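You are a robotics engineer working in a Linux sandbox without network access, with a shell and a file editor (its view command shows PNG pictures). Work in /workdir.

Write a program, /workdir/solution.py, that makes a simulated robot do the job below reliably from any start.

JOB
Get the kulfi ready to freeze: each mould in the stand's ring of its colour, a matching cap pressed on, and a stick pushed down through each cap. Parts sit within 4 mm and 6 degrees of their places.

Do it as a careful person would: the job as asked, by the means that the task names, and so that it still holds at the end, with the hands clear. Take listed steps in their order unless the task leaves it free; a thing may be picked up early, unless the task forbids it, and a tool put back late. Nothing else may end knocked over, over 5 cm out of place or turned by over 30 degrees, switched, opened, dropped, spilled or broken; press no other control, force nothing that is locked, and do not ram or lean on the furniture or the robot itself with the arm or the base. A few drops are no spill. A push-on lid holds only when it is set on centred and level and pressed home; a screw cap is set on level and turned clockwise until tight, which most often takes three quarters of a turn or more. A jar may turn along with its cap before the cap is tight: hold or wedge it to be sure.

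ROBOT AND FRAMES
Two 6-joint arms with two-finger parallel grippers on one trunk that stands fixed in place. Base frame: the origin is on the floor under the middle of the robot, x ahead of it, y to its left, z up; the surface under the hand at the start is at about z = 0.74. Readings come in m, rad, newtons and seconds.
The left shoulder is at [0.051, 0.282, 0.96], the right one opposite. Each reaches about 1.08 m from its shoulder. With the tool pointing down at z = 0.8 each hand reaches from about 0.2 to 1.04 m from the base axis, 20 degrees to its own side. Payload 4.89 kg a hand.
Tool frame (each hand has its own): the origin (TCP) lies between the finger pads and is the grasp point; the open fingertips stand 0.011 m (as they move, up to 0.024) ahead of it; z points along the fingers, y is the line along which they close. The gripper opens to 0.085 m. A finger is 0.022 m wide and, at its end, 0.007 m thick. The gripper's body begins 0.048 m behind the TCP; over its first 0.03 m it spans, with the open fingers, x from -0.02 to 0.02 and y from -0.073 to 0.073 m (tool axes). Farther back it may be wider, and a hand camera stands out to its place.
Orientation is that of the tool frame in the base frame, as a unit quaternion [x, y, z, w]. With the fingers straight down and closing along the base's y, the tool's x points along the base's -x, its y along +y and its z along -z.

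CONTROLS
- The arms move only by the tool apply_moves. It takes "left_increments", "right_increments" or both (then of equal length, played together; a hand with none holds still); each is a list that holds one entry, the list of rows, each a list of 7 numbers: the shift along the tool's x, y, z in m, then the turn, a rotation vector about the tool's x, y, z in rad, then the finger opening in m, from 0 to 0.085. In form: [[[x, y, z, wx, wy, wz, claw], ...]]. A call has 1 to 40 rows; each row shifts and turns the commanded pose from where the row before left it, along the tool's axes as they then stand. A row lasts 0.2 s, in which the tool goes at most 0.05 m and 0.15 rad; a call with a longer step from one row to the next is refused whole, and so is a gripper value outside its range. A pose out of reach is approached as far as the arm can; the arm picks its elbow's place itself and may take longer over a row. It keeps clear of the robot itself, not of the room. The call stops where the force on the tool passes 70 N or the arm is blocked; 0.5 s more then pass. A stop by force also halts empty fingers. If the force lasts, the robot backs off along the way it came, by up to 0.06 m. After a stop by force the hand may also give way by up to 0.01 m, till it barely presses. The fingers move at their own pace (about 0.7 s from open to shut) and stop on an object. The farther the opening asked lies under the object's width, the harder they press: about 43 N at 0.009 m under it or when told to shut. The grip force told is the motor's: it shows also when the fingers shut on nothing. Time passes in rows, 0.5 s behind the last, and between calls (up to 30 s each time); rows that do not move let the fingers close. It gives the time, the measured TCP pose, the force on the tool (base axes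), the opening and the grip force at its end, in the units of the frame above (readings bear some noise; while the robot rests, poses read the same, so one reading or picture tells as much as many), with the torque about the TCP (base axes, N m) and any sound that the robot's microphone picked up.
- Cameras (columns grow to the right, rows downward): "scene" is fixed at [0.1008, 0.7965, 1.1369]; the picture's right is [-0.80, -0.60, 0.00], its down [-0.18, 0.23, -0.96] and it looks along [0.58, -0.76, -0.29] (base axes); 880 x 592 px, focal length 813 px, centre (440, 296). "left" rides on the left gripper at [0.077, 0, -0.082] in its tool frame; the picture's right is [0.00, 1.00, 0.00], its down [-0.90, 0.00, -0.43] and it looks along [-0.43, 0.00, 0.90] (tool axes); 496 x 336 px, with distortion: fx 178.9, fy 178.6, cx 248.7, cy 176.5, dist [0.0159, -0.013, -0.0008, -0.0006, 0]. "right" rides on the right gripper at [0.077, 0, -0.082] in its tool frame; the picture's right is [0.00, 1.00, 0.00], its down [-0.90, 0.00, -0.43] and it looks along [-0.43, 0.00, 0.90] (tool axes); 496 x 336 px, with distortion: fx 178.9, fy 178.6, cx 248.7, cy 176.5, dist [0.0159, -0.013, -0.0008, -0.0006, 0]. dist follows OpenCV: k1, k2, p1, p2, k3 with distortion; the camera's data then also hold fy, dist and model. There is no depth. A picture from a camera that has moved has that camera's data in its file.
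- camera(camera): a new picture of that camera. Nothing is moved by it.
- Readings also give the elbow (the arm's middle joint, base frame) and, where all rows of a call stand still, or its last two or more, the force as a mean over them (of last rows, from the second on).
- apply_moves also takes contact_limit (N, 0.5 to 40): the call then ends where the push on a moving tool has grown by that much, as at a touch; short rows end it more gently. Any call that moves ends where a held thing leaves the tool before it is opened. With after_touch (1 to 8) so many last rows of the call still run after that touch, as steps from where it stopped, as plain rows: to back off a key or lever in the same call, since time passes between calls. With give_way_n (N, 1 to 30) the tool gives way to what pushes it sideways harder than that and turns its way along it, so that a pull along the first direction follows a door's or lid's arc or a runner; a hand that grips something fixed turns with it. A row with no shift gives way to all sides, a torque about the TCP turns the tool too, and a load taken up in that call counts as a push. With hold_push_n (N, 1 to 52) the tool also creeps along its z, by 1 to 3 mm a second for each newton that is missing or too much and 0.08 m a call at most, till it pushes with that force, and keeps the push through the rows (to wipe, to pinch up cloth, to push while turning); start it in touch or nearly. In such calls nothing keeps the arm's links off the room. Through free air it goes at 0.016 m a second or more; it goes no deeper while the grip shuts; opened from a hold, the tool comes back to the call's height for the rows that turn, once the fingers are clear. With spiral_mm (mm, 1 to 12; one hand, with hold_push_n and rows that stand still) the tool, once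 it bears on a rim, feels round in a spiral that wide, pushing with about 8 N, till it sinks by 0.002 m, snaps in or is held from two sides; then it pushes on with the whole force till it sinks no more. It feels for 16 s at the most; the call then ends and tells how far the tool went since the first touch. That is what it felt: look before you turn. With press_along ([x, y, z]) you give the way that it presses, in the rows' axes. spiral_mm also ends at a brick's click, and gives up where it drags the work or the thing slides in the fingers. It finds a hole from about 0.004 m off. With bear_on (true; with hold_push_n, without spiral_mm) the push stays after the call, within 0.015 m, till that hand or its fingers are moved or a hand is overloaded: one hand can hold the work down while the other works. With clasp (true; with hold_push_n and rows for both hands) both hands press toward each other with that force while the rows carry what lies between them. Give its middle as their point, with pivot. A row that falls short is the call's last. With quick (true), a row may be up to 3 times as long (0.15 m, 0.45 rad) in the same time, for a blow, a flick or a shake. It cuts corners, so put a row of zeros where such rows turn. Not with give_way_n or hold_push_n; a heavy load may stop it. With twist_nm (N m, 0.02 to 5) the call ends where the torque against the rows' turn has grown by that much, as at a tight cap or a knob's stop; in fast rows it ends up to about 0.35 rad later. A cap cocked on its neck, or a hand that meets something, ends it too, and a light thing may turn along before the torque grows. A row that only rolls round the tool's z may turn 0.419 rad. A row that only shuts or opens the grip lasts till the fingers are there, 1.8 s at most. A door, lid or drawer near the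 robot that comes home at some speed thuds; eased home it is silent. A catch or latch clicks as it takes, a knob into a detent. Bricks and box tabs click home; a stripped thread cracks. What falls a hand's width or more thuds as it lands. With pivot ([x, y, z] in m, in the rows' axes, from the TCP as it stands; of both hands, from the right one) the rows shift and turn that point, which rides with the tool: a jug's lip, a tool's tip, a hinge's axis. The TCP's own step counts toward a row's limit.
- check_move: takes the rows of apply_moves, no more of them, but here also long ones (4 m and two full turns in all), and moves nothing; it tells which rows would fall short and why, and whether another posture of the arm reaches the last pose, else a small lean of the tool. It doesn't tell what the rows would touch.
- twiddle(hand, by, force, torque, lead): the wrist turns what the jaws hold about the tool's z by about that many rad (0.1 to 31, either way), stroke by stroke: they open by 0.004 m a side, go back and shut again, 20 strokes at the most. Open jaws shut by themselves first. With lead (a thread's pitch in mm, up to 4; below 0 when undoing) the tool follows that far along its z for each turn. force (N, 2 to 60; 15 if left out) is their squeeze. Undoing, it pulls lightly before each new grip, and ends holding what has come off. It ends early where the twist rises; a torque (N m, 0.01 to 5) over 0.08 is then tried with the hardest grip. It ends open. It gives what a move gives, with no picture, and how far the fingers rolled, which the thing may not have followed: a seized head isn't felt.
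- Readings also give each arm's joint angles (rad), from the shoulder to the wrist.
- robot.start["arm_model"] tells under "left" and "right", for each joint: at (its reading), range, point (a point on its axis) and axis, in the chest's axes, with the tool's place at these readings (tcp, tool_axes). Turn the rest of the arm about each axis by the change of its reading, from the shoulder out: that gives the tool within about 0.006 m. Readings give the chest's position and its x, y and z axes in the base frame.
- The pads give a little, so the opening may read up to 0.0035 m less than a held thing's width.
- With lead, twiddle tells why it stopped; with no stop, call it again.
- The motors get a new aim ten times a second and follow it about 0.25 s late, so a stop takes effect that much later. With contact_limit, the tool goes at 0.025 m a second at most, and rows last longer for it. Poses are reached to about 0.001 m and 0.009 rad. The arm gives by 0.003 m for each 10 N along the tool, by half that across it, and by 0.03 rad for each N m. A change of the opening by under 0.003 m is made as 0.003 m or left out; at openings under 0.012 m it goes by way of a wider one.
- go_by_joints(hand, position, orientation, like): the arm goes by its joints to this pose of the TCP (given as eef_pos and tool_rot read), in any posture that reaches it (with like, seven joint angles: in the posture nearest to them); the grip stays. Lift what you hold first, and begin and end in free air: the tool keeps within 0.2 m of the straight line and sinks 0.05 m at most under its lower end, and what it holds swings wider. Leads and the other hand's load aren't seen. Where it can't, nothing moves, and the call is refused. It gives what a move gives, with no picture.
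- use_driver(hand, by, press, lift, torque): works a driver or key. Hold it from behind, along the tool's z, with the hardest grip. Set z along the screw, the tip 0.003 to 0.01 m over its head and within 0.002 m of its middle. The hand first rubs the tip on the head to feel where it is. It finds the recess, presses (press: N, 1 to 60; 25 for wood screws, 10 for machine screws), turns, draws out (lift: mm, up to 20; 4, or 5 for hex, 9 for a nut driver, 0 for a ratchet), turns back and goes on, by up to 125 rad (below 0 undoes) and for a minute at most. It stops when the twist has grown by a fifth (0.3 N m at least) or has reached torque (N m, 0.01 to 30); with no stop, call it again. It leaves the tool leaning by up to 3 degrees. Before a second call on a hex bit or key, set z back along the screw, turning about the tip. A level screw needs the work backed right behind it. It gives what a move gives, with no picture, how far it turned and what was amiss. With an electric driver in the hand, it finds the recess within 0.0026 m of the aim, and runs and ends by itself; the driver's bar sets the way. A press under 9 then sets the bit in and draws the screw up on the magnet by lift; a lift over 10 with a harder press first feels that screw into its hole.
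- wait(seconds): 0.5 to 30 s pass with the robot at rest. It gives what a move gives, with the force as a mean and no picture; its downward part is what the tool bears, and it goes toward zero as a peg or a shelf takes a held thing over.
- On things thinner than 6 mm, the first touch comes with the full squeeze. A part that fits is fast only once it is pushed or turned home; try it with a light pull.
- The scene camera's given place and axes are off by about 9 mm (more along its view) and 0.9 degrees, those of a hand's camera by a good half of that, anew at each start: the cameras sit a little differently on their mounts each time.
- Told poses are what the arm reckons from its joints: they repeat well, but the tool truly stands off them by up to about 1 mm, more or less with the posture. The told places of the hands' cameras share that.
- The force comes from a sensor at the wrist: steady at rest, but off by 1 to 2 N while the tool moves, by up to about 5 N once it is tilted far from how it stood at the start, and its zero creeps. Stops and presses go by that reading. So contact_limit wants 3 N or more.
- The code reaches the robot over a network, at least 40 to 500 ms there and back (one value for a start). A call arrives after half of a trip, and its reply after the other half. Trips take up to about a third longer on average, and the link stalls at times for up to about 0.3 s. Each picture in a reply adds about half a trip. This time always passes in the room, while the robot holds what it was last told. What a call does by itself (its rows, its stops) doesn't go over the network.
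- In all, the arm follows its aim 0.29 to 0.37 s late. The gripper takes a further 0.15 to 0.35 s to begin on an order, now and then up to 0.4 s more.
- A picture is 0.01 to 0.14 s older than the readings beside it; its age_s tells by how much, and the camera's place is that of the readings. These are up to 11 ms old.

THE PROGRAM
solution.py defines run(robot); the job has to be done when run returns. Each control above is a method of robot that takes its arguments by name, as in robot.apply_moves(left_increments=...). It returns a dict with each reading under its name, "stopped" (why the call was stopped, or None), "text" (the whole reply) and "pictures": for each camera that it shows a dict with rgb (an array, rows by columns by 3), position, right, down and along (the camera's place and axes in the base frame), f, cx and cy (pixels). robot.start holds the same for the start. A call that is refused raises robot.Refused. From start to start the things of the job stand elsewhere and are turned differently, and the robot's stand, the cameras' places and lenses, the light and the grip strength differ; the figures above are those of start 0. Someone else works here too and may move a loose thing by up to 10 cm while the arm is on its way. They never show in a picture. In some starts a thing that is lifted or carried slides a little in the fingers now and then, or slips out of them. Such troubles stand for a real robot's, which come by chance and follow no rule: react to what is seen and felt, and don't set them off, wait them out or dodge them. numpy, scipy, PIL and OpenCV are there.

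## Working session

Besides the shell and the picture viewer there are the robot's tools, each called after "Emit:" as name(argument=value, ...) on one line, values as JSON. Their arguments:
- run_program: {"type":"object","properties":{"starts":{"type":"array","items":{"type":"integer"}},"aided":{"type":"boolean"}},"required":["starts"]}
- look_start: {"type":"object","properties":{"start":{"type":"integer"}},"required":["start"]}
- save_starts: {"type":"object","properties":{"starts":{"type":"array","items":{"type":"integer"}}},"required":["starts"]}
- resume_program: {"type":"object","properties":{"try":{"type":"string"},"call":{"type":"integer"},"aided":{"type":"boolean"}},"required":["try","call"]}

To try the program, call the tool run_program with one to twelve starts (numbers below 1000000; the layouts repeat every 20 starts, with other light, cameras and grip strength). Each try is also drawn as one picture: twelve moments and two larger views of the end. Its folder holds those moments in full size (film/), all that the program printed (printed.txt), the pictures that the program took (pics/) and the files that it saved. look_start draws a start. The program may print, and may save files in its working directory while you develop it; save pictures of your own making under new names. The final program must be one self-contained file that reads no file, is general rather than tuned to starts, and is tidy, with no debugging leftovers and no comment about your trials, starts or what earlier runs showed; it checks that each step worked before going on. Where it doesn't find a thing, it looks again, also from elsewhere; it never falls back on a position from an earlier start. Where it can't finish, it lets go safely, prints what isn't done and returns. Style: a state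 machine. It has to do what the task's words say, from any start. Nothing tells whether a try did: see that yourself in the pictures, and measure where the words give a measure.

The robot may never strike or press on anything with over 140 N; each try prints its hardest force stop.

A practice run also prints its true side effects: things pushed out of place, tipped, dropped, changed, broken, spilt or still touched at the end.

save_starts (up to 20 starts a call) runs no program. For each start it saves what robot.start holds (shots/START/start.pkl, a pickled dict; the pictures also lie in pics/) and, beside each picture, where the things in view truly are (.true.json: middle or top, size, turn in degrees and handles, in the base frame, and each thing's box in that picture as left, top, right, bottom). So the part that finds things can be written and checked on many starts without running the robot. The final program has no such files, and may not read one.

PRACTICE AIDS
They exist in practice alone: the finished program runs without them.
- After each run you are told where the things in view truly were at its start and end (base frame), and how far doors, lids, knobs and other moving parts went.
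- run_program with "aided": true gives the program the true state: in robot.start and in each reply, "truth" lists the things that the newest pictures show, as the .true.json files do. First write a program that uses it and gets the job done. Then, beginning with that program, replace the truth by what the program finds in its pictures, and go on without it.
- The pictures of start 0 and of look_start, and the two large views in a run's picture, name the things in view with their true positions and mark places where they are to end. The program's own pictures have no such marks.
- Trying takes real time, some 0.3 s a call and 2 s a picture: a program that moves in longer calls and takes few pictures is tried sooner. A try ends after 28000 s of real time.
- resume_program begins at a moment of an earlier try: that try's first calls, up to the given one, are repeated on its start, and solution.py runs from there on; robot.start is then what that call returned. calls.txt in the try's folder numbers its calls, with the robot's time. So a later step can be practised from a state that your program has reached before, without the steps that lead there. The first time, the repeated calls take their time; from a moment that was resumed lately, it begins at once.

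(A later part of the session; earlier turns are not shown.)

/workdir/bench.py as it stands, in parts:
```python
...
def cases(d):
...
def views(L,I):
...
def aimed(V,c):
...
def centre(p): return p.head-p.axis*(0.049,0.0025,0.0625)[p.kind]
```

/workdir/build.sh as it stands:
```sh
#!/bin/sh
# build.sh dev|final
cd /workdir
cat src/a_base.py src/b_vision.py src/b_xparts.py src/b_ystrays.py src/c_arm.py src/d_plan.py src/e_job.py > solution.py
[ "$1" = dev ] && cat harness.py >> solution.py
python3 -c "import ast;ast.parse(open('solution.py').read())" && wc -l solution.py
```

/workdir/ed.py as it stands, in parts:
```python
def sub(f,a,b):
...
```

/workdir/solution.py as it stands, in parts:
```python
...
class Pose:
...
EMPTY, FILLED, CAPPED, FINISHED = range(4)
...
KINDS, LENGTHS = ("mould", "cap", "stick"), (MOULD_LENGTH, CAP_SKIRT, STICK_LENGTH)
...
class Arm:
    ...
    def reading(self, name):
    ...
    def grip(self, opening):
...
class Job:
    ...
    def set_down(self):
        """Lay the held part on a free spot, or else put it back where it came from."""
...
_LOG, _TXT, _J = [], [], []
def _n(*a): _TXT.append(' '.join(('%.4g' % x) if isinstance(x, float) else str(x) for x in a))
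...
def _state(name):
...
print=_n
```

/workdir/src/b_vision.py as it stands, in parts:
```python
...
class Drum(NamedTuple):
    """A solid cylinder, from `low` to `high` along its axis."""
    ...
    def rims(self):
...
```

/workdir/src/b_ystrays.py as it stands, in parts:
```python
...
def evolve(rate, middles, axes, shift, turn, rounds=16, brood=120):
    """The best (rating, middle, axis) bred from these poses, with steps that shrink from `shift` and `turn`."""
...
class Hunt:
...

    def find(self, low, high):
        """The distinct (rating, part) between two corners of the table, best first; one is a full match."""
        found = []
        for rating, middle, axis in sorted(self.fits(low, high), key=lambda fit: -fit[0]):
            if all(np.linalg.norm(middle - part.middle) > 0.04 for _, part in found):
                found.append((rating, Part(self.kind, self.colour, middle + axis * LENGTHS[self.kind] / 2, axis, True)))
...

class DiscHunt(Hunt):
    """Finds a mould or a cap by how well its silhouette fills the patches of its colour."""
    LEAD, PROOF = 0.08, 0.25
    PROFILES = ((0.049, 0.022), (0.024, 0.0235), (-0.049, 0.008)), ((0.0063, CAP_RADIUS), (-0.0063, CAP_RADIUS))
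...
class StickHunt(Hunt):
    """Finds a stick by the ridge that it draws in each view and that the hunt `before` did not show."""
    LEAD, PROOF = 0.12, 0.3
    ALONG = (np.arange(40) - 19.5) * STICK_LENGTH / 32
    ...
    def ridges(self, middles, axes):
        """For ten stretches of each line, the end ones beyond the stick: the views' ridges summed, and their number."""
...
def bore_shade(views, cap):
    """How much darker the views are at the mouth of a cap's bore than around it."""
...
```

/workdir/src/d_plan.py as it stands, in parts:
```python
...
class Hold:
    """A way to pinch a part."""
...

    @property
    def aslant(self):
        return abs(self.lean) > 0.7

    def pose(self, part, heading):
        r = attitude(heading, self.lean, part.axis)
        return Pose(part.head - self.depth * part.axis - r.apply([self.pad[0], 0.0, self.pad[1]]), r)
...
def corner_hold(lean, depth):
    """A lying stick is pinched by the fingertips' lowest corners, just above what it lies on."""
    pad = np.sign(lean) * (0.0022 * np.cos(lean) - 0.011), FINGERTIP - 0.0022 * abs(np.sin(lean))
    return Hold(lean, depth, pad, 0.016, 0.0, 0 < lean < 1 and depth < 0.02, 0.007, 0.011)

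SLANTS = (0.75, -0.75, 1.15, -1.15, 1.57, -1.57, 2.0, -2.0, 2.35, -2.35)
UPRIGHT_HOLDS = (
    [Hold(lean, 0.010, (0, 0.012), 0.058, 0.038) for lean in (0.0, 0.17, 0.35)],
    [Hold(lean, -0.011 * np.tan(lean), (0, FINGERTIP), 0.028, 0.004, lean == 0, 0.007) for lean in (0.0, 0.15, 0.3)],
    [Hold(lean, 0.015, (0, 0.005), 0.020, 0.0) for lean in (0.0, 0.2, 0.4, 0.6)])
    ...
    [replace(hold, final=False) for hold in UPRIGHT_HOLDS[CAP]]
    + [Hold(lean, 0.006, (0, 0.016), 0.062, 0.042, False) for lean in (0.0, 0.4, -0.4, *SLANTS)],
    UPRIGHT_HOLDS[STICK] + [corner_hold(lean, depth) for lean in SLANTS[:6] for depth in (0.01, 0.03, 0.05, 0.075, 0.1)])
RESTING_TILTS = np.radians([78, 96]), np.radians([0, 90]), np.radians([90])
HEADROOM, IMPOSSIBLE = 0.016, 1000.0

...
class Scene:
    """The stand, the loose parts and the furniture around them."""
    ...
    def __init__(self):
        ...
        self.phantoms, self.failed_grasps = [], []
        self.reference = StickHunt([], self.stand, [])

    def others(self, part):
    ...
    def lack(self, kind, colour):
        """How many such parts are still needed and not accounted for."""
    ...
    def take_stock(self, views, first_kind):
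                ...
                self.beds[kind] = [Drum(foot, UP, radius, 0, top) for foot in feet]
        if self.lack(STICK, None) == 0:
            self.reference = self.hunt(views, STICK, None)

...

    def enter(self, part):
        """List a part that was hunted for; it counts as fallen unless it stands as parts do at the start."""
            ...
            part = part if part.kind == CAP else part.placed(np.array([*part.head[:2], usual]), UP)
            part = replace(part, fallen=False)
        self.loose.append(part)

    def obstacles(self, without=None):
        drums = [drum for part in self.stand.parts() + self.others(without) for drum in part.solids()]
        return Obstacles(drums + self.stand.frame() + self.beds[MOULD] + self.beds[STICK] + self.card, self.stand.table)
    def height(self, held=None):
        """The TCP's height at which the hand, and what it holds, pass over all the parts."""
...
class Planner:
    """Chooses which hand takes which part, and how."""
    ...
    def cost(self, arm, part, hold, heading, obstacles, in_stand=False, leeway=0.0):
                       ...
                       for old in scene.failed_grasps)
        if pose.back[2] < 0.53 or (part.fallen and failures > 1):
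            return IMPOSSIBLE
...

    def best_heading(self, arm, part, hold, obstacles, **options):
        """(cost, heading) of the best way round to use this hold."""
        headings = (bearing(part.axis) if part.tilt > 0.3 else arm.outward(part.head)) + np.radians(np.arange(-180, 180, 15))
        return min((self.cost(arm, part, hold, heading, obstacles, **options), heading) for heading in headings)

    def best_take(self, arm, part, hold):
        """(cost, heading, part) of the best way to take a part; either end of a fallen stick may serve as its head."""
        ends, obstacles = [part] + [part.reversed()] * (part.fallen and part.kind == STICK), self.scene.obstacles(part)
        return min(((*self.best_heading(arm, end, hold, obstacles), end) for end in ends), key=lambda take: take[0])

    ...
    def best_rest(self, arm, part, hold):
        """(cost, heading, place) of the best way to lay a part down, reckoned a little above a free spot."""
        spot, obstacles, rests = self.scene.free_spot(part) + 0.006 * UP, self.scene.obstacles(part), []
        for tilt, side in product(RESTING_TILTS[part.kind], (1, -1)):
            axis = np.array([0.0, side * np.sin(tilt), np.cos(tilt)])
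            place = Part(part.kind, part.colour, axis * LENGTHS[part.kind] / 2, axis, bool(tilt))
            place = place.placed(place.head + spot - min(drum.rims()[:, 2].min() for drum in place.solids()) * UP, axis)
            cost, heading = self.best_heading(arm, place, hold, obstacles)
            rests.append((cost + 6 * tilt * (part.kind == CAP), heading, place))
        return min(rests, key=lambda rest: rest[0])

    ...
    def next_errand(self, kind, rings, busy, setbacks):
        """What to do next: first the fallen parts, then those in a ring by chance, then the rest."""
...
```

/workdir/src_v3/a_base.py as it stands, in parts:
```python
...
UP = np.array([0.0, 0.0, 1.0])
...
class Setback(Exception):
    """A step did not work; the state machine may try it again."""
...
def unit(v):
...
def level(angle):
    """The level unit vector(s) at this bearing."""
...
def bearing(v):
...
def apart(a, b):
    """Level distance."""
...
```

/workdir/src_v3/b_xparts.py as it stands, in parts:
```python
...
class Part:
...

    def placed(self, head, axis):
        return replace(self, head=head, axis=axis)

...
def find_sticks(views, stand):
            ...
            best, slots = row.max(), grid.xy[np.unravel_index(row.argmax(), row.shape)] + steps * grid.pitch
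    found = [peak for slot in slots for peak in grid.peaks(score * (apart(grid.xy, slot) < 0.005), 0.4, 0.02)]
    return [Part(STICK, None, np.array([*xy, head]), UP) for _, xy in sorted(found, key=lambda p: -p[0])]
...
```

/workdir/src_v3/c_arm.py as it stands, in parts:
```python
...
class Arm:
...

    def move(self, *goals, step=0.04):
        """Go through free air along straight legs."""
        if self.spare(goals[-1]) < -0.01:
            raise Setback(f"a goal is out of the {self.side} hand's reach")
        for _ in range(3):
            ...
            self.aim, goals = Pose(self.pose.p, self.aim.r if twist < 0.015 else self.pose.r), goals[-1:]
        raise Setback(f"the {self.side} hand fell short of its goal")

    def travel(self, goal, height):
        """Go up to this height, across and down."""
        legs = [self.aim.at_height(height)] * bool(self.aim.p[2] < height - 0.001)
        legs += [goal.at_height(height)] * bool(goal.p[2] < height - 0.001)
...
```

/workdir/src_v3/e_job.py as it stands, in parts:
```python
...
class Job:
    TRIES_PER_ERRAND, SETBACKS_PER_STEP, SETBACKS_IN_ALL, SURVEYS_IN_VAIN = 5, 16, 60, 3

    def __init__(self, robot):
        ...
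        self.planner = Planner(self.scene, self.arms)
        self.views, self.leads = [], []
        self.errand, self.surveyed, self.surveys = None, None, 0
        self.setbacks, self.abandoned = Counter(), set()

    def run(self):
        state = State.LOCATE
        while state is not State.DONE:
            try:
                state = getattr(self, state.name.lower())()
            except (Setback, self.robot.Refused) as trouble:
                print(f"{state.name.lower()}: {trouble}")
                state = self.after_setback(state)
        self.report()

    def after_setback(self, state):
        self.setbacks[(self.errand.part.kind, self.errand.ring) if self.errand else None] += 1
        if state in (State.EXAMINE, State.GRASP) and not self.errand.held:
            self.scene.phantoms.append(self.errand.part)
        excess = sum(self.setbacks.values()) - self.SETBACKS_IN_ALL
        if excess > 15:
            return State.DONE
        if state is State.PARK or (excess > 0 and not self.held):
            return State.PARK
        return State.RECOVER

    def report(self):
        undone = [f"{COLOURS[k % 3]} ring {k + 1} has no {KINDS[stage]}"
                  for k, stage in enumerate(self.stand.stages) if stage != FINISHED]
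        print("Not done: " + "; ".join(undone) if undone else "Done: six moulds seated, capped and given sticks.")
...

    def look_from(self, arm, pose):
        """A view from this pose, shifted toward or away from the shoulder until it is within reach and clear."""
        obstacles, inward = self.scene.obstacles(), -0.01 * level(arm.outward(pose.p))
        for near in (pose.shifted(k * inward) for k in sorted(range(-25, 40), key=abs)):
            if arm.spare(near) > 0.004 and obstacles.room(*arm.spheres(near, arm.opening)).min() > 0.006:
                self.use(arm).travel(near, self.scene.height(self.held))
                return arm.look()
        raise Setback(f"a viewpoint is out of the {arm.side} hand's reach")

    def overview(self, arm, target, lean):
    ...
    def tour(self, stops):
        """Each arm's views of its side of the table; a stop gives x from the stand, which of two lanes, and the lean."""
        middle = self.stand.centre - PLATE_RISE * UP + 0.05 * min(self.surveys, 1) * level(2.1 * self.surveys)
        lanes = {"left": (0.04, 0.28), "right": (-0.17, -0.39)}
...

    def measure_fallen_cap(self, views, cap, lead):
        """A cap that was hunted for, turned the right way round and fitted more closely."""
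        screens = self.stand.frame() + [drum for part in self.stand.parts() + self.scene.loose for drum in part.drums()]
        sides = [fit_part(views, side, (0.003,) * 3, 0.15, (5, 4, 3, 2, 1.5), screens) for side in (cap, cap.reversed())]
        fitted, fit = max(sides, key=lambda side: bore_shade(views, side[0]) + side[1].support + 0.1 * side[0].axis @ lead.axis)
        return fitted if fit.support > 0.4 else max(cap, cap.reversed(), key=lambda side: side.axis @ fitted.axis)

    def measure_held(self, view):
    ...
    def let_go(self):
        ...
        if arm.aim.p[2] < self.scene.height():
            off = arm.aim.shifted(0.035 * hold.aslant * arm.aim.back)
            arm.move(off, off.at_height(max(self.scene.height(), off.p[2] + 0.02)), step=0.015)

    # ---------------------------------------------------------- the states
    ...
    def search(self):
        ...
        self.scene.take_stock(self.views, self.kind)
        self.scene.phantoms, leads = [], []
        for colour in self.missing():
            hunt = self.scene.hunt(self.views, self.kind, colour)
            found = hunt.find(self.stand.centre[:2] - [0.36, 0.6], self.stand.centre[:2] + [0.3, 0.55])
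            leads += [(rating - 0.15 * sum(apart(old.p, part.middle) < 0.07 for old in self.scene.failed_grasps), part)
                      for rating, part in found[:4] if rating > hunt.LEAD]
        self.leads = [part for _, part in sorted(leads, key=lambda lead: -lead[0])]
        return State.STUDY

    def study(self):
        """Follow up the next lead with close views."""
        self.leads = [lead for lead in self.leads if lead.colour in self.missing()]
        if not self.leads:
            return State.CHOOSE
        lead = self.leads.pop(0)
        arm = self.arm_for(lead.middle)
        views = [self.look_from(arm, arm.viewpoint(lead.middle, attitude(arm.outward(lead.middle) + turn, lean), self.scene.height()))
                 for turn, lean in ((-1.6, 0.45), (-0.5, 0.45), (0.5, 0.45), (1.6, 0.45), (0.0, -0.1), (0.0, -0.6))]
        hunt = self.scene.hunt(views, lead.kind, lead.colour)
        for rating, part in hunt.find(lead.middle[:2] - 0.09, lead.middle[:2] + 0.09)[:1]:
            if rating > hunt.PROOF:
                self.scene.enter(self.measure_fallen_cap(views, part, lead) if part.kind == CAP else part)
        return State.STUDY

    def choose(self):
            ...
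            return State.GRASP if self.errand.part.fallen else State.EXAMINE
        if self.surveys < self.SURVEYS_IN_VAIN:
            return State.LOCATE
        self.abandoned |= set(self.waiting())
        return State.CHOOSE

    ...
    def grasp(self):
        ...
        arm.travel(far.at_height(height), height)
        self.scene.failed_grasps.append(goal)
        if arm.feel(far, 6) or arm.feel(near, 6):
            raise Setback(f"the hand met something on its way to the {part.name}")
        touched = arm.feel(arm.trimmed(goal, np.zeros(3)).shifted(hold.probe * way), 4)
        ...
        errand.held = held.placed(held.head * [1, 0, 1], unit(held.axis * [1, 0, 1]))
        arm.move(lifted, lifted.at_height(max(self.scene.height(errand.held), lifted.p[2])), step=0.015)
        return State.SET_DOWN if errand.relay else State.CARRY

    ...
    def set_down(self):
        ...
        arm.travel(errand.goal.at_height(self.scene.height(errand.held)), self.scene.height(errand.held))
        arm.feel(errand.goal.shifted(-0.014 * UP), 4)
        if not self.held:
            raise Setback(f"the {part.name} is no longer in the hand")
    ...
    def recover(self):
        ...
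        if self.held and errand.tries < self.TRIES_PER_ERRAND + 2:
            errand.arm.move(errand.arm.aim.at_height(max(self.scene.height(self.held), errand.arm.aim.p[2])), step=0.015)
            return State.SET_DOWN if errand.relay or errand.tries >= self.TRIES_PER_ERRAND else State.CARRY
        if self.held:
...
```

```bash
cd /workdir; cp -r src src_v4; cat > t33.py <<'E'
from bench import *
import dev
def mk(floor):
    def ridge(left, middle, right):
        contrast = np.sqrt(((middle - left) * (middle - right)).mean(-1).clip(0))
        r, g, b = np.moveaxis(middle, -1, 0)
        straw = np.minimum.reduce([(r - g) / 0.06, (0.4 - r + g) / 0.1, (g - b - 0.6 * (r - g)) / 0.05, (g + floor) / 0.25])
        return straw.clip(0, 1) * contrast / (contrast + 0.1)
    return ridge
for d in ('70','60'):
    C,L=cases('runs/016_start'+d); seen=set()
    for c in C:
        if c['kind']!=2 or c['c'][2]<0.8: continue
        key=(c['t'],tuple((c['c']/0.02).round()))
        if key in seen: continue
        V=views(L,c['I'])
        if c['t']=='study' and not aimed(V,c['c']): continue
        seen.add(key); S=Scene(); S.stand=V[-1].stand; RV=views(L,c['ref']); R=StickHunt(RV,RV[-1].stand,RV[-1].stand.parts()+RV[-1].loose)
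        H=StickHunt(V,S.stand,S.stand.parts()+V[-1].loose,R)
        A=level(np.radians(np.arange(0,180,2.))); M=np.tile(c['c'],(90,1))
        for fl in (0.55,0.8,1.1,2):
            dev.ridge=mk(fl); r_,m,a=evolve(H.rate,M,A,0.002,0.03); t,n=H.ridges(m[None],a[None])
            print(d,c['t'],c['I'][0],c['tilt'],S.stand.stages,'rel',c['c']-S.stand.centre,fl,'%.2f'%r_,(m-c['c']).round(3),a.round(2),(t/(n+.01)).round(1)[0],n[0])
E
python3 t33.py
```

```text
70 survey 190 90 [2, 2, 3, 3, 3, 2] rel [ 0.0204 -0.0223  0.0024] 0.55 0.22 [-0.001 -0.005 -0.001] [0.98 0.18 0.01] [0.  0.5 0.  0.  0.6 0.5 0.  0.1 0.2 0. ] [5. 3. 3. 5. 5. 3. 0. 1. 4. 8.]
70 survey 190 90 [2, 2, 3, 3, 3, 2] rel [ 0.0204 -0.0223  0.0024] 0.8 0.23 [-0.001 -0.004 -0.   ] [ 0.98  0.18 -0.01] [0.  0.4 0.  0.1 0.6 0.5 0.  0.  0.2 0. ] [3. 3. 3. 5. 6. 4. 0. 1. 4. 8.]
70 survey 190 90 [2, 2, 3, 3, 3, 2] rel [ 0.0204 -0.0223  0.0024] 1.1 0.30 [ 0.001 -0.003 -0.001] [0.97 0.22 0.05] [0.  0.5 0.  0.2 0.6 0.5 0.4 0.1 0.3 0. ] [0. 1. 0. 5. 6. 5. 2. 2. 4. 9.]
70 survey 190 90 [2, 2, 3, 3, 3, 2] rel [ 0.0204 -0.0223  0.0024] 2 0.31 [ 0.006 -0.003 -0.001] [0.98 0.21 0.01] [0.  0.3 0.2 0.5 0.3 0.6 0.1 0.7 0.2 0.1] [3. 4. 5. 6. 7. 1. 2. 1. 5. 9.]
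60 survey 366 90 [2, 3, 3, 0, 2, 2] rel [-0.0289  0.0061  0.003 ] 0.55 0.45 [-0.001  0.007 -0.003] [-0.14  0.99 -0.03] [0.  0.5 0.4 0.6 0.7 0.2 0.  0.1 0.2 0. ] [ 5.  9. 10. 11.  9.  1.  0.  7.  8.  0.]
60 survey 366 90 [2, 3, 3, 0, 2, 2] rel [-0.0289  0.0061  0.003 ] 0.8 0.46 [-0.001  0.007 -0.003] [-0.15  0.99 -0.03] [0.  0.5 0.4 0.6 0.7 0.3 0.  0.2 0.2 0. ] [ 6.  9. 10. 11.  9.  1.  0.  7.  8.  0.]
60 survey 366 90 [2, 3, 3, 0, 2, 2] rel [-0.0289  0.0061  0.003 ] 1.1 0.50 [-0.001  0.005 -0.003] [-0.15  0.99  0.01] [0.  0.5 0.4 0.6 0.7 0.  0.5 0.2 0.1 0. ] [ 0.  9. 10. 10.  9.  0.  3.  6.  9. 10.]
60 survey 366 90 [2, 3, 3, 0, 2, 2] rel [-0.0289  0.0061  0.003 ] 2 0.51 [-0.001  0.006 -0.003] [-0.15  0.99  0.02] [0.  0.5 0.4 0.7 0.7 0.  0.5 0.2 0.1 0. ] [ 0.  9. 10. 10. 10.  0.  5.  7.  8. 10.]
60 survey 454 96 [2, 3, 3, 0, 2, 2] rel [-0.0552 -0.0225  0.0059] 0.55 0.81 [-0.005  0.001 -0.004] [-0.98  0.15 -0.08] [0.  0.6 0.6 0.3 0.5 0.5 0.7 0.7 0.7 0.1] [ 4.  8. 10. 11. 10.  8. 10.  9.  8.  8.]
60 survey 454 96 [2, 3, 3, 0, 2, 2] rel [-0.0552 -0.0225  0.0059] 0.8 0.82 [-0.004  0.002 -0.002] [-0.99  0.13 -0.11] [0.  0.6 0.6 0.5 0.5 0.4 0.7 0.7 0.7 0.1] [ 6.  8. 10. 11. 10.  8. 10.  9.  8.  8.]
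60 survey 454 96 [2, 3, 3, 0, 2, 2] rel [-0.0552 -0.0225  0.0059] 1.1 0.82 [-0.004  0.002 -0.002] [-0.99  0.13 -0.11] [0.  0.6 0.6 0.5 0.5 0.4 0.7 0.7 0.7 0.1] [ 6.  7. 10. 11. 10.  8. 10.  9.  8.  8.]
60 survey 454 96 [2, 3, 3, 0, 2, 2] rel [-0.0552 -0.0225  0.0059] 2 0.82 [-0.004  0.002 -0.002] [-0.99  0.13 -0.11] [0.  0.6 0.6 0.5 0.5 0.4 0.7 0.7 0.7 0.1] [ 6.  7. 10. 11. 10.  8. 10.  9.  8.  8.]
60 study 470 90 [2, 3, 3, 0, 2, 2] rel [-0.0292  0.0055  0.0029] 0.55 0.48 [-0.001  0.002  0.001] [-0.09  1.    0.05] [0.  0.6 0.4 0.5 0.7 0.2 0.3 0.2 0.7 0.1] [5. 5. 5. 5. 4. 3. 2. 2. 2. 3.]
60 study 470 90 [2, 3, 3, 0, 2, 2] rel [-0.0292  0.0055  0.0029] 0.8 0.50 [-0.     0.002 -0.001] [-0.08  1.    0.03] [0.  0.6 0.4 0.5 0.7 0.2 0.3 0.3 0.6 0.1] [5. 5. 5. 5. 4. 3. 2. 2. 2. 3.]
60 study 470 90 [2, 3, 3, 0, 2, 2] rel [-0.0292  0.0055  0.0029] 1.1 0.50 [-0.     0.002 -0.001] [-0.08  1.    0.03] [0.  0.6 0.4 0.5 0.7 0.2 0.3 0.3 0.7 0.1] [5. 5. 5. 5. 4. 3. 2. 2. 2. 3.]
60 study 470 90 [2, 3, 3, 0, 2, 2] rel [-0.0292  0.0055  0.0029] 2 0.50 [-0.     0.002 -0.001] [-0.08  1.    0.03] [0.  0.6 0.4 0.5 0.7 0.2 0.3 0.3 0.7 0.1] [5. 5. 5. 5. 4. 3. 2. 2. 2. 3.]
60 study 470 96 [2, 3, 3, 0, 2, 2] rel [-0.0552 -0.0225  0.0059] 0.55 0.93 [-0.001  0.    -0.004] [-0.99  0.14 -0.09] [0.  0.7 0.7 0.5 0.7 0.7 0.7 0.8 0.8 0.1] [5. 6. 5. 5. 6. 6. 6. 5. 5. 6.]
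60 study 470 96 [2, 3, 3, 0, 2, 2] rel [-0.0552 -0.0225  0.0059] 0.8 0.93 [-0.001  0.    -0.004] [-0.99  0.14 -0.09] [0.  0.7 0.7 0.5 0.7 0.7 0.7 0.8 0.8 0.1] [5. 6. 5. 5. 6. 6. 6. 5. 5. 6.]
60 study 470 96 [2, 3, 3, 0, 2, 2] rel [-0.0552 -0.0225  0.0059] 1.1 0.93 [-0.001  0.    -0.004] [-0.99  0.14 -0.09] [0.  0.7 0.7 0.5 0.7 0.7 0.7 0.8 0.8 0.1] [5. 6. 5. 5. 6. 6. 6. 5. 5. 6.]
60 study 470 96 [2, 3, 3, 0, 2, 2] rel [-0.0552 -0.0225  0.0059] 2 0.93 [-0.001  0.    -0.004] [-0.99  0.14 -0.09] [0.  0.7 0.7 0.5 0.7 0.7 0.7 0.8 0.8 0.1] [5. 6. 5. 5. 6. 6. 6. 5. 5. 6.]
```

```bash
cd /workdir; cat > e1.py <<'E'
from ed import sub
# ---- arm
sub('src/c_arm.py','''    def move(self, *goals, step=0.04):
        """Go through free air along straight legs."""
        if self.spare(goals[-1]) < -0.01:
''','''    def move(self, *goals, step=0.04, exact=True):
        """Go through free air along straight legs; unless `exact`, as far as the arm gets will do."""
        if exact and self.spare(goals[-1]) < -0.01:
''')
sub('src/c_arm.py','''        raise Setback(f"the {self.side} hand fell short of its goal")

    def travel(self, goal, height):
        """Go up to this height, across and down."""
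''','''        if exact:
            raise Setback(f"the {self.side} hand fell short of its goal")

    def rise(self, start, height):
        """Go to a pose close by and from there straight up, to this height at least."""
        self.move(start, start.at_height(max(height, start.p[2])), step=0.015, exact=False)

    def sag(self, pose):
        """How much deeper than usual the hand hangs below the TCP at this attitude."""
        middles, radii = self.spheres(pose, self.opening)
        return max(pose.p[2] - (middles[:, 2] - radii).min() - 0.03, 0.0)

    def travel(self, goal, height):
        """Go up to this height, across and down."""
        height += max(self.sag(self.aim), self.sag(goal))
''')
# ---- planner
sub('src/d_plan.py','0 < lean < 1 and depth < 0.02, 0.007, 0.011)','0 < lean < 1 and depth <= 0.02, 0.012, 0.011)')
sub('src/d_plan.py','''    + [Hold(lean, 0.006, (0, 0.016), 0.062, 0.042, False) for lean in (0.0, 0.4, -0.4, *SLANTS)],
    UPRIGHT_HOLDS[STICK] + [corner_hold(lean, depth) for lean in SLANTS[:6] for depth in (0.01, 0.03, 0.05, 0.075, 0.1)])
RESTING_TILTS = np.radians([78, 96]), np.radians([0, 90]), np.radians([90])
''','''    + [Hold(lean, 0.006, (0, 0.016), 0.062, 0.042, False) for lean in (0.0, 0.4, -0.4, *SLANTS, 2.15, -2.15, 2.75, -2.75, np.pi)],
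    UPRIGHT_HOLDS[STICK] + [corner_hold(lean, depth) for lean in SLANTS[:6] for depth in (0.02, 0.04, 0.0625, 0.09)])
# (tilt, bearing, gap to the table) at which a part may be let go; a cap that is tilted by less than 65 degrees tips upright
RESTS = (list(product((78, 96), (90, -90), [0.0])),
         [(0, 0, 0.0), (180, 0, 0.0), *product((35, 45, 52, 58), range(0, 360, 30), (0.0, 0.01, 0.02, 0.03))],
         list(product([90], (90, -90), [0.0])))
STEEPEST = np.radians([58, 80, 58])
''')
sub('src/d_plan.py','if pose.back[2] < 0.53 or','if pose.back[2] < np.cos(STEEPEST[part.kind]) or')
sub('src/d_plan.py','''    def best_heading(self, arm, part, hold, obstacles, **options):
        """(cost, heading) of the best way round to use this hold."""
        headings = (bearing(part.axis) if part.tilt > 0.3 else arm.outward(part.head)) + np.radians(np.arange(-180, 180, 15))
        return''','''    def best_heading(self, arm, part, hold, obstacles, even=False, **options):
        """(cost, heading) of the best way round to use this hold; if `even`, with both fingers at one height."""
        headings = np.radians(np.arange(-180, 180, 180 if even else 15))
        headings += bearing(part.axis) if part.tilt > 0.3 else arm.outward(part.head)
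        return''')
sub('src/d_plan.py','''        return min(((*self.best_heading(arm, end, hold, obstacles), end) for end in ends), key=lambda take: take[0])''',
'''        even = part.kind == STICK and part.tilt > 1.2
        return min(((*self.best_heading(arm, end, hold, obstacles, even), end) for end in ends), key=lambda take: take[0])''')
sub('src/d_plan.py','''        for tilt, side in product(RESTING_TILTS[part.kind], (1, -1)):
            axis = np.array([0.0, side * np.sin(tilt), np.cos(tilt)])
            place = Part(part.kind, part.colour, axis * LENGTHS[part.kind] / 2, axis, bool(tilt))
            place = place.placed(place.head + spot - min(drum.rims()[:, 2].min() for drum in place.solids()) * UP, axis)
            cost, heading = self.best_heading(arm, place, hold, obstacles)
            rests.append((cost + 6 * tilt * (part.kind == CAP), heading, place))
        return min(rests, key=lambda rest: rest[0])''','''        for tilt, way, gap in RESTS[part.kind]:
            axis = Rotation.from_euler("ZY", [way, tilt], degrees=True).apply(UP)
            place = Part(part.kind, part.colour, axis * LENGTHS[part.kind] / 2, axis, bool(tilt))
            place = place.placed(place.head + spot + (gap - place.lowest) * UP, axis)
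            cost, heading = self.best_heading(arm, place, hold, obstacles, even=0 < tilt < 180)
            rests.append((cost + 0.15 * tilt * (part.kind == CAP) + 60 * gap, heading, place))
        return min(rests, key=lambda rest: rest[0])''')
sub('src/b_xparts.py','''    def placed(self, head, axis):
        return replace''','''    @property
    def lowest(self):
        return min(drum.rims()[:, 2].min() for drum in self.solids())

    def placed(self, head, axis):
        return replace''')
sub('src/b_xparts.py','(apart(grid.xy, slot) < 0.005), 0.4, 0.02)','(apart(grid.xy, slot) < 0.005), 0.58, 0.02)')
sub('src/d_plan.py','''        self.reference = StickHunt([], self.stand, [])
''','''        self.reference, self.sticks_touched = StickHunt([], self.stand, []), False
''')
sub('src/d_plan.py','''        if self.lack(STICK, None) == 0:
''','''        if self.lack(STICK, None) == 0 and not self.sticks_touched:
''')
sub('src/d_plan.py','''            part = replace(part, fallen=False)
        self.loose.append(part)
''','''            part = replace(part, fallen=False)
        known = any(np.linalg.norm(part.middle - other.middle) < 0.015 for other in self.loose + self.stand.parts()
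                    if (other.kind, other.colour) == (part.kind, part.colour))
        self.loose += [part] * (self.lack(part.kind, part.colour) > 0 and not known)
''')
# ---- hunts
sub('src/b_ystrays.py','''    def find(self, low, high):
        """The distinct (rating, part) between two corners of the table, best first; one is a full match."""
        found = []
        for rating, middle, axis in sorted(self.fits(low, high), key=lambda fit: -fit[0]):
''','''    def find(self, middle, *spans):
        """The distinct (rating, part) within any of these (x, y) spans of a point, best first; one is a full match."""
        fits, found = [fit for span in spans for fit in self.fits(middle[:2] - span, middle[:2] + span)], []
        for rating, middle, axis in sorted(fits, key=lambda fit: -fit[0]):
''')
sub('src/b_ystrays.py','LEAD, PROOF = 0.08, 0.25','LEAD, LIKELY, SURE = 0.08, 0.25, 0.45')
sub('src/b_ystrays.py','LEAD, PROOF = 0.12, 0.3','LEAD, LIKELY, SURE = 0.12, 0.3, 0.72')
# ---- job
sub('src/e_job.py','SURVEYS_IN_VAIN = 5, 16, 60, 3','SURVEYS_IN_VAIN = 5, 16, 60, 5')
sub('src/e_job.py','self.views, self.leads = [], []','self.views, self.leads, self.finds = [], [], []')
sub('src/e_job.py','''            self.scene.phantoms.append(self.errand.part)
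''','''            self.scene.phantoms.append(self.errand.part)
        if state is State.RECOVER and self.errand:
            self.errand.tries += 3
''')
sub('src/e_job.py','''    def look_from(self, arm, pose):
        """A view from this pose, shifted toward or away from the shoulder until it is within reach and clear."""
        obstacles, inward = self.scene.obstacles(), -0.01 * level(arm.outward(pose.p))
        for near in (pose.shifted(k * inward) for k in sorted(range(-25, 40), key=abs)):
            if arm.spare(near) > 0.004 and obstacles.room(*arm.spheres(near, arm.opening)).min() > 0.006:
                self.use(arm).travel(near, self.scene.height(self.held))
                return arm.look()
        raise Setback(f"a viewpoint is out of the {arm.side} hand's reach")
''','''    def vantage(self, arm, pose):
        """The pose, shifted toward or away from the shoulder until it is within reach and clear, or None."""
        obstacles, inward = self.scene.obstacles(), -0.01 * level(arm.outward(pose.p))
        for near in (pose.shifted(k * inward) for k in sorted(range(-25, 40), key=abs)):
            if arm.spare(near) > 0.004 and obstacles.room(*arm.spheres(near, arm.opening)).min() > 0.006:
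                return near
        return None

    def look_from(self, arm, pose):
        if not (pose := self.vantage(arm, pose)):
            raise Setback(f"a viewpoint is out of the {arm.side} hand's reach")
        self.use(arm).travel(pose, self.scene.height(self.held))
        return arm.look()
''')
sub('src/e_job.py','0.05 * min(self.surveys, 1) *','0.05 * (self.surveys > 1) *')
sub('src/e_job.py','''    def measure_fallen_cap(self, views, cap, lead):
        """A cap that was hunted for, turned the right way round and fitted more closely."""
        screens = self.stand.frame() + [drum for part in self.stand.parts() + self.scene.loose for drum in part.drums()]
        sides = [fit_part(views, side, (0.003,) * 3, 0.15, (5, 4, 3, 2, 1.5), screens) for side in (cap, cap.reversed())]
        fitted, fit = max(sides, key=lambda side: bore_shade(views, side[0]) + side[1].support + 0.1 * side[0].axis @ lead.axis)
        return fitted if fit.support > 0.4 else max(cap, cap.reversed(), key=lambda side: side.axis @ fitted.axis)
''','''    def measure_fallen(self, views, part, lead):
        """A part that was hunted for, fitted more closely if it may be upright; a cap is turned the right way round."""
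        if part.kind == MOULD and part.tilt < 0.5 and abs(part.head[2] - self.stand.seated(MOULD, 0).head[2]) < 0.012:
            return self.measure_upright(views, part.placed(np.array([*part.head[:2], self.stand.seated(MOULD, 0).head[2]]), UP)) or part
        if part.kind != CAP:
            return part
        screens = self.stand.frame() + [drum for other in self.stand.parts() + self.scene.loose for drum in other.drums()]
        sides = [fit_part(views, side, (0.003,) * 3, 0.15, (5, 4, 3, 2, 1.5), screens) for side in (part, part.reversed())]
        fitted, fit = max(sides, key=lambda side: bore_shade(views, side[0]) + side[1].support + 0.1 * side[0].axis @ lead.axis)
        if fitted.tilt < 0.5 and fit.support > 0.4:
            return fitted
        part = max(part, part.reversed(), key=lambda side: side.axis @ fitted.axis)
        return part if part.tilt < 2.7 else part.placed(part.middle - CAP_SKIRT / 2 * UP, -UP)
''')
sub('src/e_job.py','''            off = arm.aim.shifted(0.035 * hold.aslant * arm.aim.back)
            arm.move(off, off.at_height(max(self.scene.height(), off.p[2] + 0.02)), step=0.015)
''','''            off = arm.aim.shifted(0.035 * hold.aslant * arm.aim.back)
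            arm.rise(off, max(self.scene.height(), off.p[2] + 0.02))
''')
sub('src/e_job.py','''        self.scene.phantoms, leads = [], []
        for colour in self.missing():
            hunt = self.scene.hunt(self.views, self.kind, colour)
            found = hunt.find(self.stand.centre[:2] - [0.36, 0.6], self.stand.centre[:2] + [0.3, 0.55])
            leads += [(rating - 0.15 * sum(apart(old.p, part.middle) < 0.07 for old in self.scene.failed_grasps), part)
                      for rating, part in found[:4] if rating > hunt.LEAD]
        self.leads = [part for _, part in sorted(leads, key=lambda lead: -lead[0])]
        return State.STUDY

    def study(self):
        """Follow up the next lead with close views."""
        self.leads = [lead for lead in self.leads if lead.colour in self.missing()]
        if not self.leads:
            return State.CHOOSE
        lead = self.leads.pop(0)
        arm = self.arm_for(lead.middle)
        views = [self.look_from(arm, arm.viewpoint(lead.middle, attitude(arm.outward(lead.middle) + turn, lean), self.scene.height()))
                 for turn, lean in ((-1.6, 0.45), (-0.5, 0.45), (0.5, 0.45), (1.6, 0.45), (0.0, -0.1), (0.0, -0.6))]
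        hunt = self.scene.hunt(views, lead.kind, lead.colour)
        for rating, part in hunt.find(lead.middle[:2] - 0.09, lead.middle[:2] + 0.09)[:1]:
            if rating > hunt.PROOF:
                self.scene.enter(self.measure_fallen_cap(views, part, lead) if part.kind == CAP else part)
        return State.STUDY
''','''        leads = []
        for colour in self.missing():
            hunt = self.scene.hunt(self.views, self.kind, colour)
            leads += [lead for lead in hunt.find(self.stand.centre, (0.34, 0.6), 0.17)[:5] if lead[0] > hunt.LEAD]
        self.leads, self.finds = self.scene.ranked(leads), []
        return State.STUDY

    def study(self):
        """Follow up the next lead with close views; finds that are not sure wait until no lead is left."""
        self.leads = [lead for lead in self.leads if lead.colour in self.missing()]
        if not self.leads:
            for part in self.scene.ranked(self.finds):
                self.scene.enter(part)
            self.finds = []
            return State.CHOOSE
        lead = self.leads.pop(0)
        arm = self.arm_for(lead.middle)
        poses = [arm.viewpoint(lead.middle, attitude(arm.outward(lead.middle) + turn, lean), self.scene.height())
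                 for turn, lean in ((-1.6, 0.45), (-0.5, 0.45), (0.5, 0.45), (1.6, 0.45), (0.0, -0.1), (0.0, -0.6))]
        views = [self.look_from(arm, pose) for pose in poses if self.vantage(arm, pose)]
        hunt = self.scene.hunt(views, lead.kind, lead.colour)
        for rating, part in hunt.find(lead.middle, 0.09)[:1]:
            if rating > hunt.SURE:
                self.scene.enter(self.measure_fallen(views, part, lead))
            elif rating > hunt.LIKELY:
                self.finds.append((rating, self.measure_fallen(views, part, lead)))
        return State.STUDY
''')
sub('src/d_plan.py','''    def enter(self, part):''','''    def ranked(self, finds):
        """The parts of these (rating, part), best first; those near a failed grasp count for less."""
        def worth(find):
            return find[0] - 0.15 * sum(apart(old.p, find[1].middle) < 0.07 for old in self.failed_grasps)
        return [part for _, part in sorted(finds, key=worth, reverse=True)]

    def enter(self, part):''')
sub('src/e_job.py','''        if self.surveys < self.SURVEYS_IN_VAIN:
            return State.LOCATE
''','''        if self.surveys < self.SURVEYS_IN_VAIN:
            self.scene.phantoms = []
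            return State.LOCATE
''')
sub('src/e_job.py','''        self.scene.failed_grasps.append(goal)
''','''        self.scene.failed_grasps.append(goal)
        self.scene.sticks_touched |= part.kind == STICK
''')
sub('src/e_job.py','''        arm.move(lifted, lifted.at_height(max(self.scene.height(errand.held), lifted.p[2])), step=0.015)
''','''        arm.rise(lifted, self.scene.height(errand.held))
''')
sub('src/e_job.py','''        arm.feel(errand.goal.shifted(-0.014 * UP), 4)
''','''        tipping = place is not part and part.kind == CAP and 0 < place.tilt < np.pi / 2
        arm.feel(errand.goal.shifted(-(0.004 if tipping else 0.014) * UP), 4)
''')
sub('src/e_job.py','''            errand.arm.move(errand.arm.aim.at_height(max(self.scene.height(self.held), errand.arm.aim.p[2])), step=0.015)
''','''            errand.arm.rise(errand.arm.aim, self.scene.height(self.held))
''')
E
python3 e1.py && ./build.sh dev
cat > t34.py <<'E'
from t22 import *
from collections import Counter
for sx,sy in ((0.54,0.10),(0.54,0.31),(0.73,0.1),(0.73,0.31),(0.63,0.2)):
  for cx,cy in ((sx+0.03,sy-0.2),(sx-0.15,sy-0.1),(sx+0.1,sy-0.4)):
    S=Scene(); S.stand=Stand(np.array([sx,sy,0.818]),0.3,[1]*6); P=Planner(S,arms)
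    S.card=[Drum(np.array([sx+0.185,y,0.74]),unit(np.array([.45,0,1])),0.014,0,0.28) for y in np.arange(sy-.2,sy+.2,.015)]
    p=Part(CAP,0,np.array([cx,cy,0.74+BOSS_HEIGHT]),-UP,True); S.loose=[p]; t0=time.time()
    e=P.next_errand(CAP,list(range(6)),[],Counter())
    if e:
        c,h,pl=P.best_rest(e.arm,e.part,e.hold); b=e.hold.pose(pl,h).back
        print(sx,sy,'cap',p.head[:2],e.arm.side,e.hold.lean,'take %.1f'%P.best_take(e.arm,p,e.hold)[0],e.hold.pose(p,e.heading).back.round(2),'rest %.1f'%c,pl.middle.round(3),'tilt %.0f gap %.3f'%(np.degrees(pl.tilt),pl.lowest-0.74),b.round(2),'%.1fs'%(time.time()-t0))
    else: print(sx,sy,p.head,None)
E
python3 t34.py
```

```text
1939 solution.py
0.54 0.1 cap [ 0.57 -0.1 ] left -2.35 take 2.6 [-0.69 -0.18  0.7 ] rest 11.7 [ 0.38  -0.05   0.789] tilt 58 gap 0.026 [-0.   -0.97  0.23] 2.1s
0.54 0.1 cap [0.39 0.  ] left -2.35 take 3.0 [-0.36 -0.62  0.7 ] rest 11.7 [ 0.38  -0.05   0.789] tilt 58 gap 0.026 [-0.   -0.97  0.23] 2.2s
0.54 0.1 cap [ 0.64 -0.3 ] left -2.35 take 2.6 [-0.62  0.36  0.7 ] rest 11.7 [ 0.38  -0.05   0.789] tilt 58 gap 0.026 [-0.   -0.97  0.23] 2.0s
0.54 0.31 cap [0.57 0.11] left -2.35 take 2.5 [-0.69  0.18  0.7 ] rest 11.7 [0.38  0.05  0.789] tilt 58 gap 0.026 [ 0.49 -0.84  0.23] 2.0s
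0.54 0.31 cap [0.39 0.21] right -2.35 take 2.5 [-0.18 -0.69  0.7 ] rest 11.7 [0.38  0.05  0.789] tilt 58 gap 0.026 [-0.    0.97  0.23] 2.0s
0.54 0.31 cap [ 0.64 -0.09] left -2.35 take 2.5 [-0.62  0.36  0.7 ] rest 11.7 [0.38  0.05  0.789] tilt 58 gap 0.026 [ 0.49 -0.84  0.23] 2.1s
0.73 0.1 cap [ 0.76 -0.1 ] left -2.35 take 2.6 [-0.69 -0.18  0.7 ] rest 11.7 [0.52  0.05  0.789] tilt 58 gap 0.026 [-0.   -0.97  0.23] 2.1s
0.73 0.1 cap [0.58 0.  ] left -2.35 take 2.5 [-0.5  0.5  0.7] rest 11.7 [0.52  0.05  0.789] tilt 58 gap 0.026 [-0.   -0.97  0.23] 2.0s
0.73 0.1 cap [ 0.83 -0.3 ] right -2.35 take 2.5 [-0.69 -0.18  0.7 ] rest 11.8 [0.52  0.05  0.789] tilt 58 gap 0.026 [-0.49  0.84  0.23] 1.4s
0.73 0.31 cap [0.76 0.11] left -2.35 take 2.5 [-0.69  0.18  0.7 ] rest 11.7 [0.52  0.05  0.789] tilt 58 gap 0.026 [-0.   -0.97  0.23] 2.2s
0.73 0.31 cap [0.58 0.21] left -2.35 take 2.6 [-0.69 -0.18  0.7 ] rest 11.7 [0.52  0.05  0.789] tilt 58 gap 0.026 [-0.   -0.97  0.23] 2.3s
0.73 0.31 cap [ 0.83 -0.09] left -2.35 take 2.5 [-0.62  0.36  0.7 ] rest 11.7 [0.52  0.05  0.789] tilt 58 gap 0.026 [-0.   -0.97  0.23] 1.6s
0.63 0.2 cap [0.66 0.  ] left -2.35 take 2.6 [-0.71  0.    0.7 ] rest 11.7 [0.42  0.05  0.789] tilt 58 gap 0.026 [ 0.49 -0.84  0.23] 2.2s
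0.63 0.2 cap [0.48 0.1 ] left -2.35 take 2.6 [-0.69 -0.18  0.7 ] rest 11.7 [0.42  0.05  0.789] tilt 58 gap 0.026 [ 0.49 -0.84  0.23] 2.2s
0.63 0.2 cap [ 0.73 -0.2 ] left -2.35 take 2.5 [-0.62  0.36  0.7 ] rest 11.7 [0.42  0.05  0.789] tilt 58 gap 0.026 [ 0.49 -0.84  0.23] 2.0s
```

```bash
cd /workdir; cat > exp_juggle.py <<'E'

# ---- juggling experiment
_R = np.random.default_rng(); _K = int(_R.choice(3, p=__P__)); _N = [0]
print = _n
Job.kind = property(lambda s: _K if _N[0] <= __N__ and not s.abandoned else FINISHED)
Job.waiting = lambda s: list(range(6))
Job.SETBACKS_PER_STEP, Job.SETBACKS_IN_ALL, Job.SURVEYS_IN_VAIN = 100, 22, 3
_ts = Scene.take_stock
Scene.take_stock = lambda s, v, k: _ts(s, v, 0)
def _carry(self):
    e = self.errand; arm = e.arm; _N[0] += 1; self.surveys = 0
    if _N[0] > __N__:
        _n('    ALL DROPS DONE'); e.relay = True; self.set_down(); return State.PARK
    c = self.stand.centre; home = _J[3] if len(_J) > 3 else arm.aim.p
    if len(_J) <= 3: _J.append(home)
    t = _R.uniform(0, 0.75) * (_R.random() < 0.7); p = home + t * (c - home) + _R.normal(size=3) * 0.01
    p[2] = self.scene.height(e.held)
    r = attitude(arm.outward(p) + _R.uniform(-1, 1), _R.uniform(0.0, 1.0) if _K == CAP else e.hold.lean)
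    arm.travel(self.vantage(arm, Pose(p, r)), p[2])
    arm.grip(float(arm.reading('grip_width')) + 0.012); arm.reply = self.robot.wait(seconds=1.5)
    _n('    DROP', e.part.name, 'at', arm.aim.p, arm.reply.get('heard'), arm.reply['clock'])
    self.errand = None
    return State.SURVEY
Job.carry = _carry; _state('carry')
_run0 = run
def run(robot):
    import builtins
    _run0(robot); builtins.print(KINDS[_K], _N[0], 'drops')
E
cat > mkjug.sh <<'E'
#!/bin/sh
./build.sh dev >/dev/null; sed "s/__P__/$1/; s/__N__/$2/g" exp_juggle.py >> solution.py; python3 -c "import ast; ast.parse(open('solution.py').read())"
E
chmod +x mkjug.sh; ./mkjug.sh "(0,1,0)" 5; python3 -m pyflakes solution.py 2>/dev/null | head
```

```text
(no output)
```

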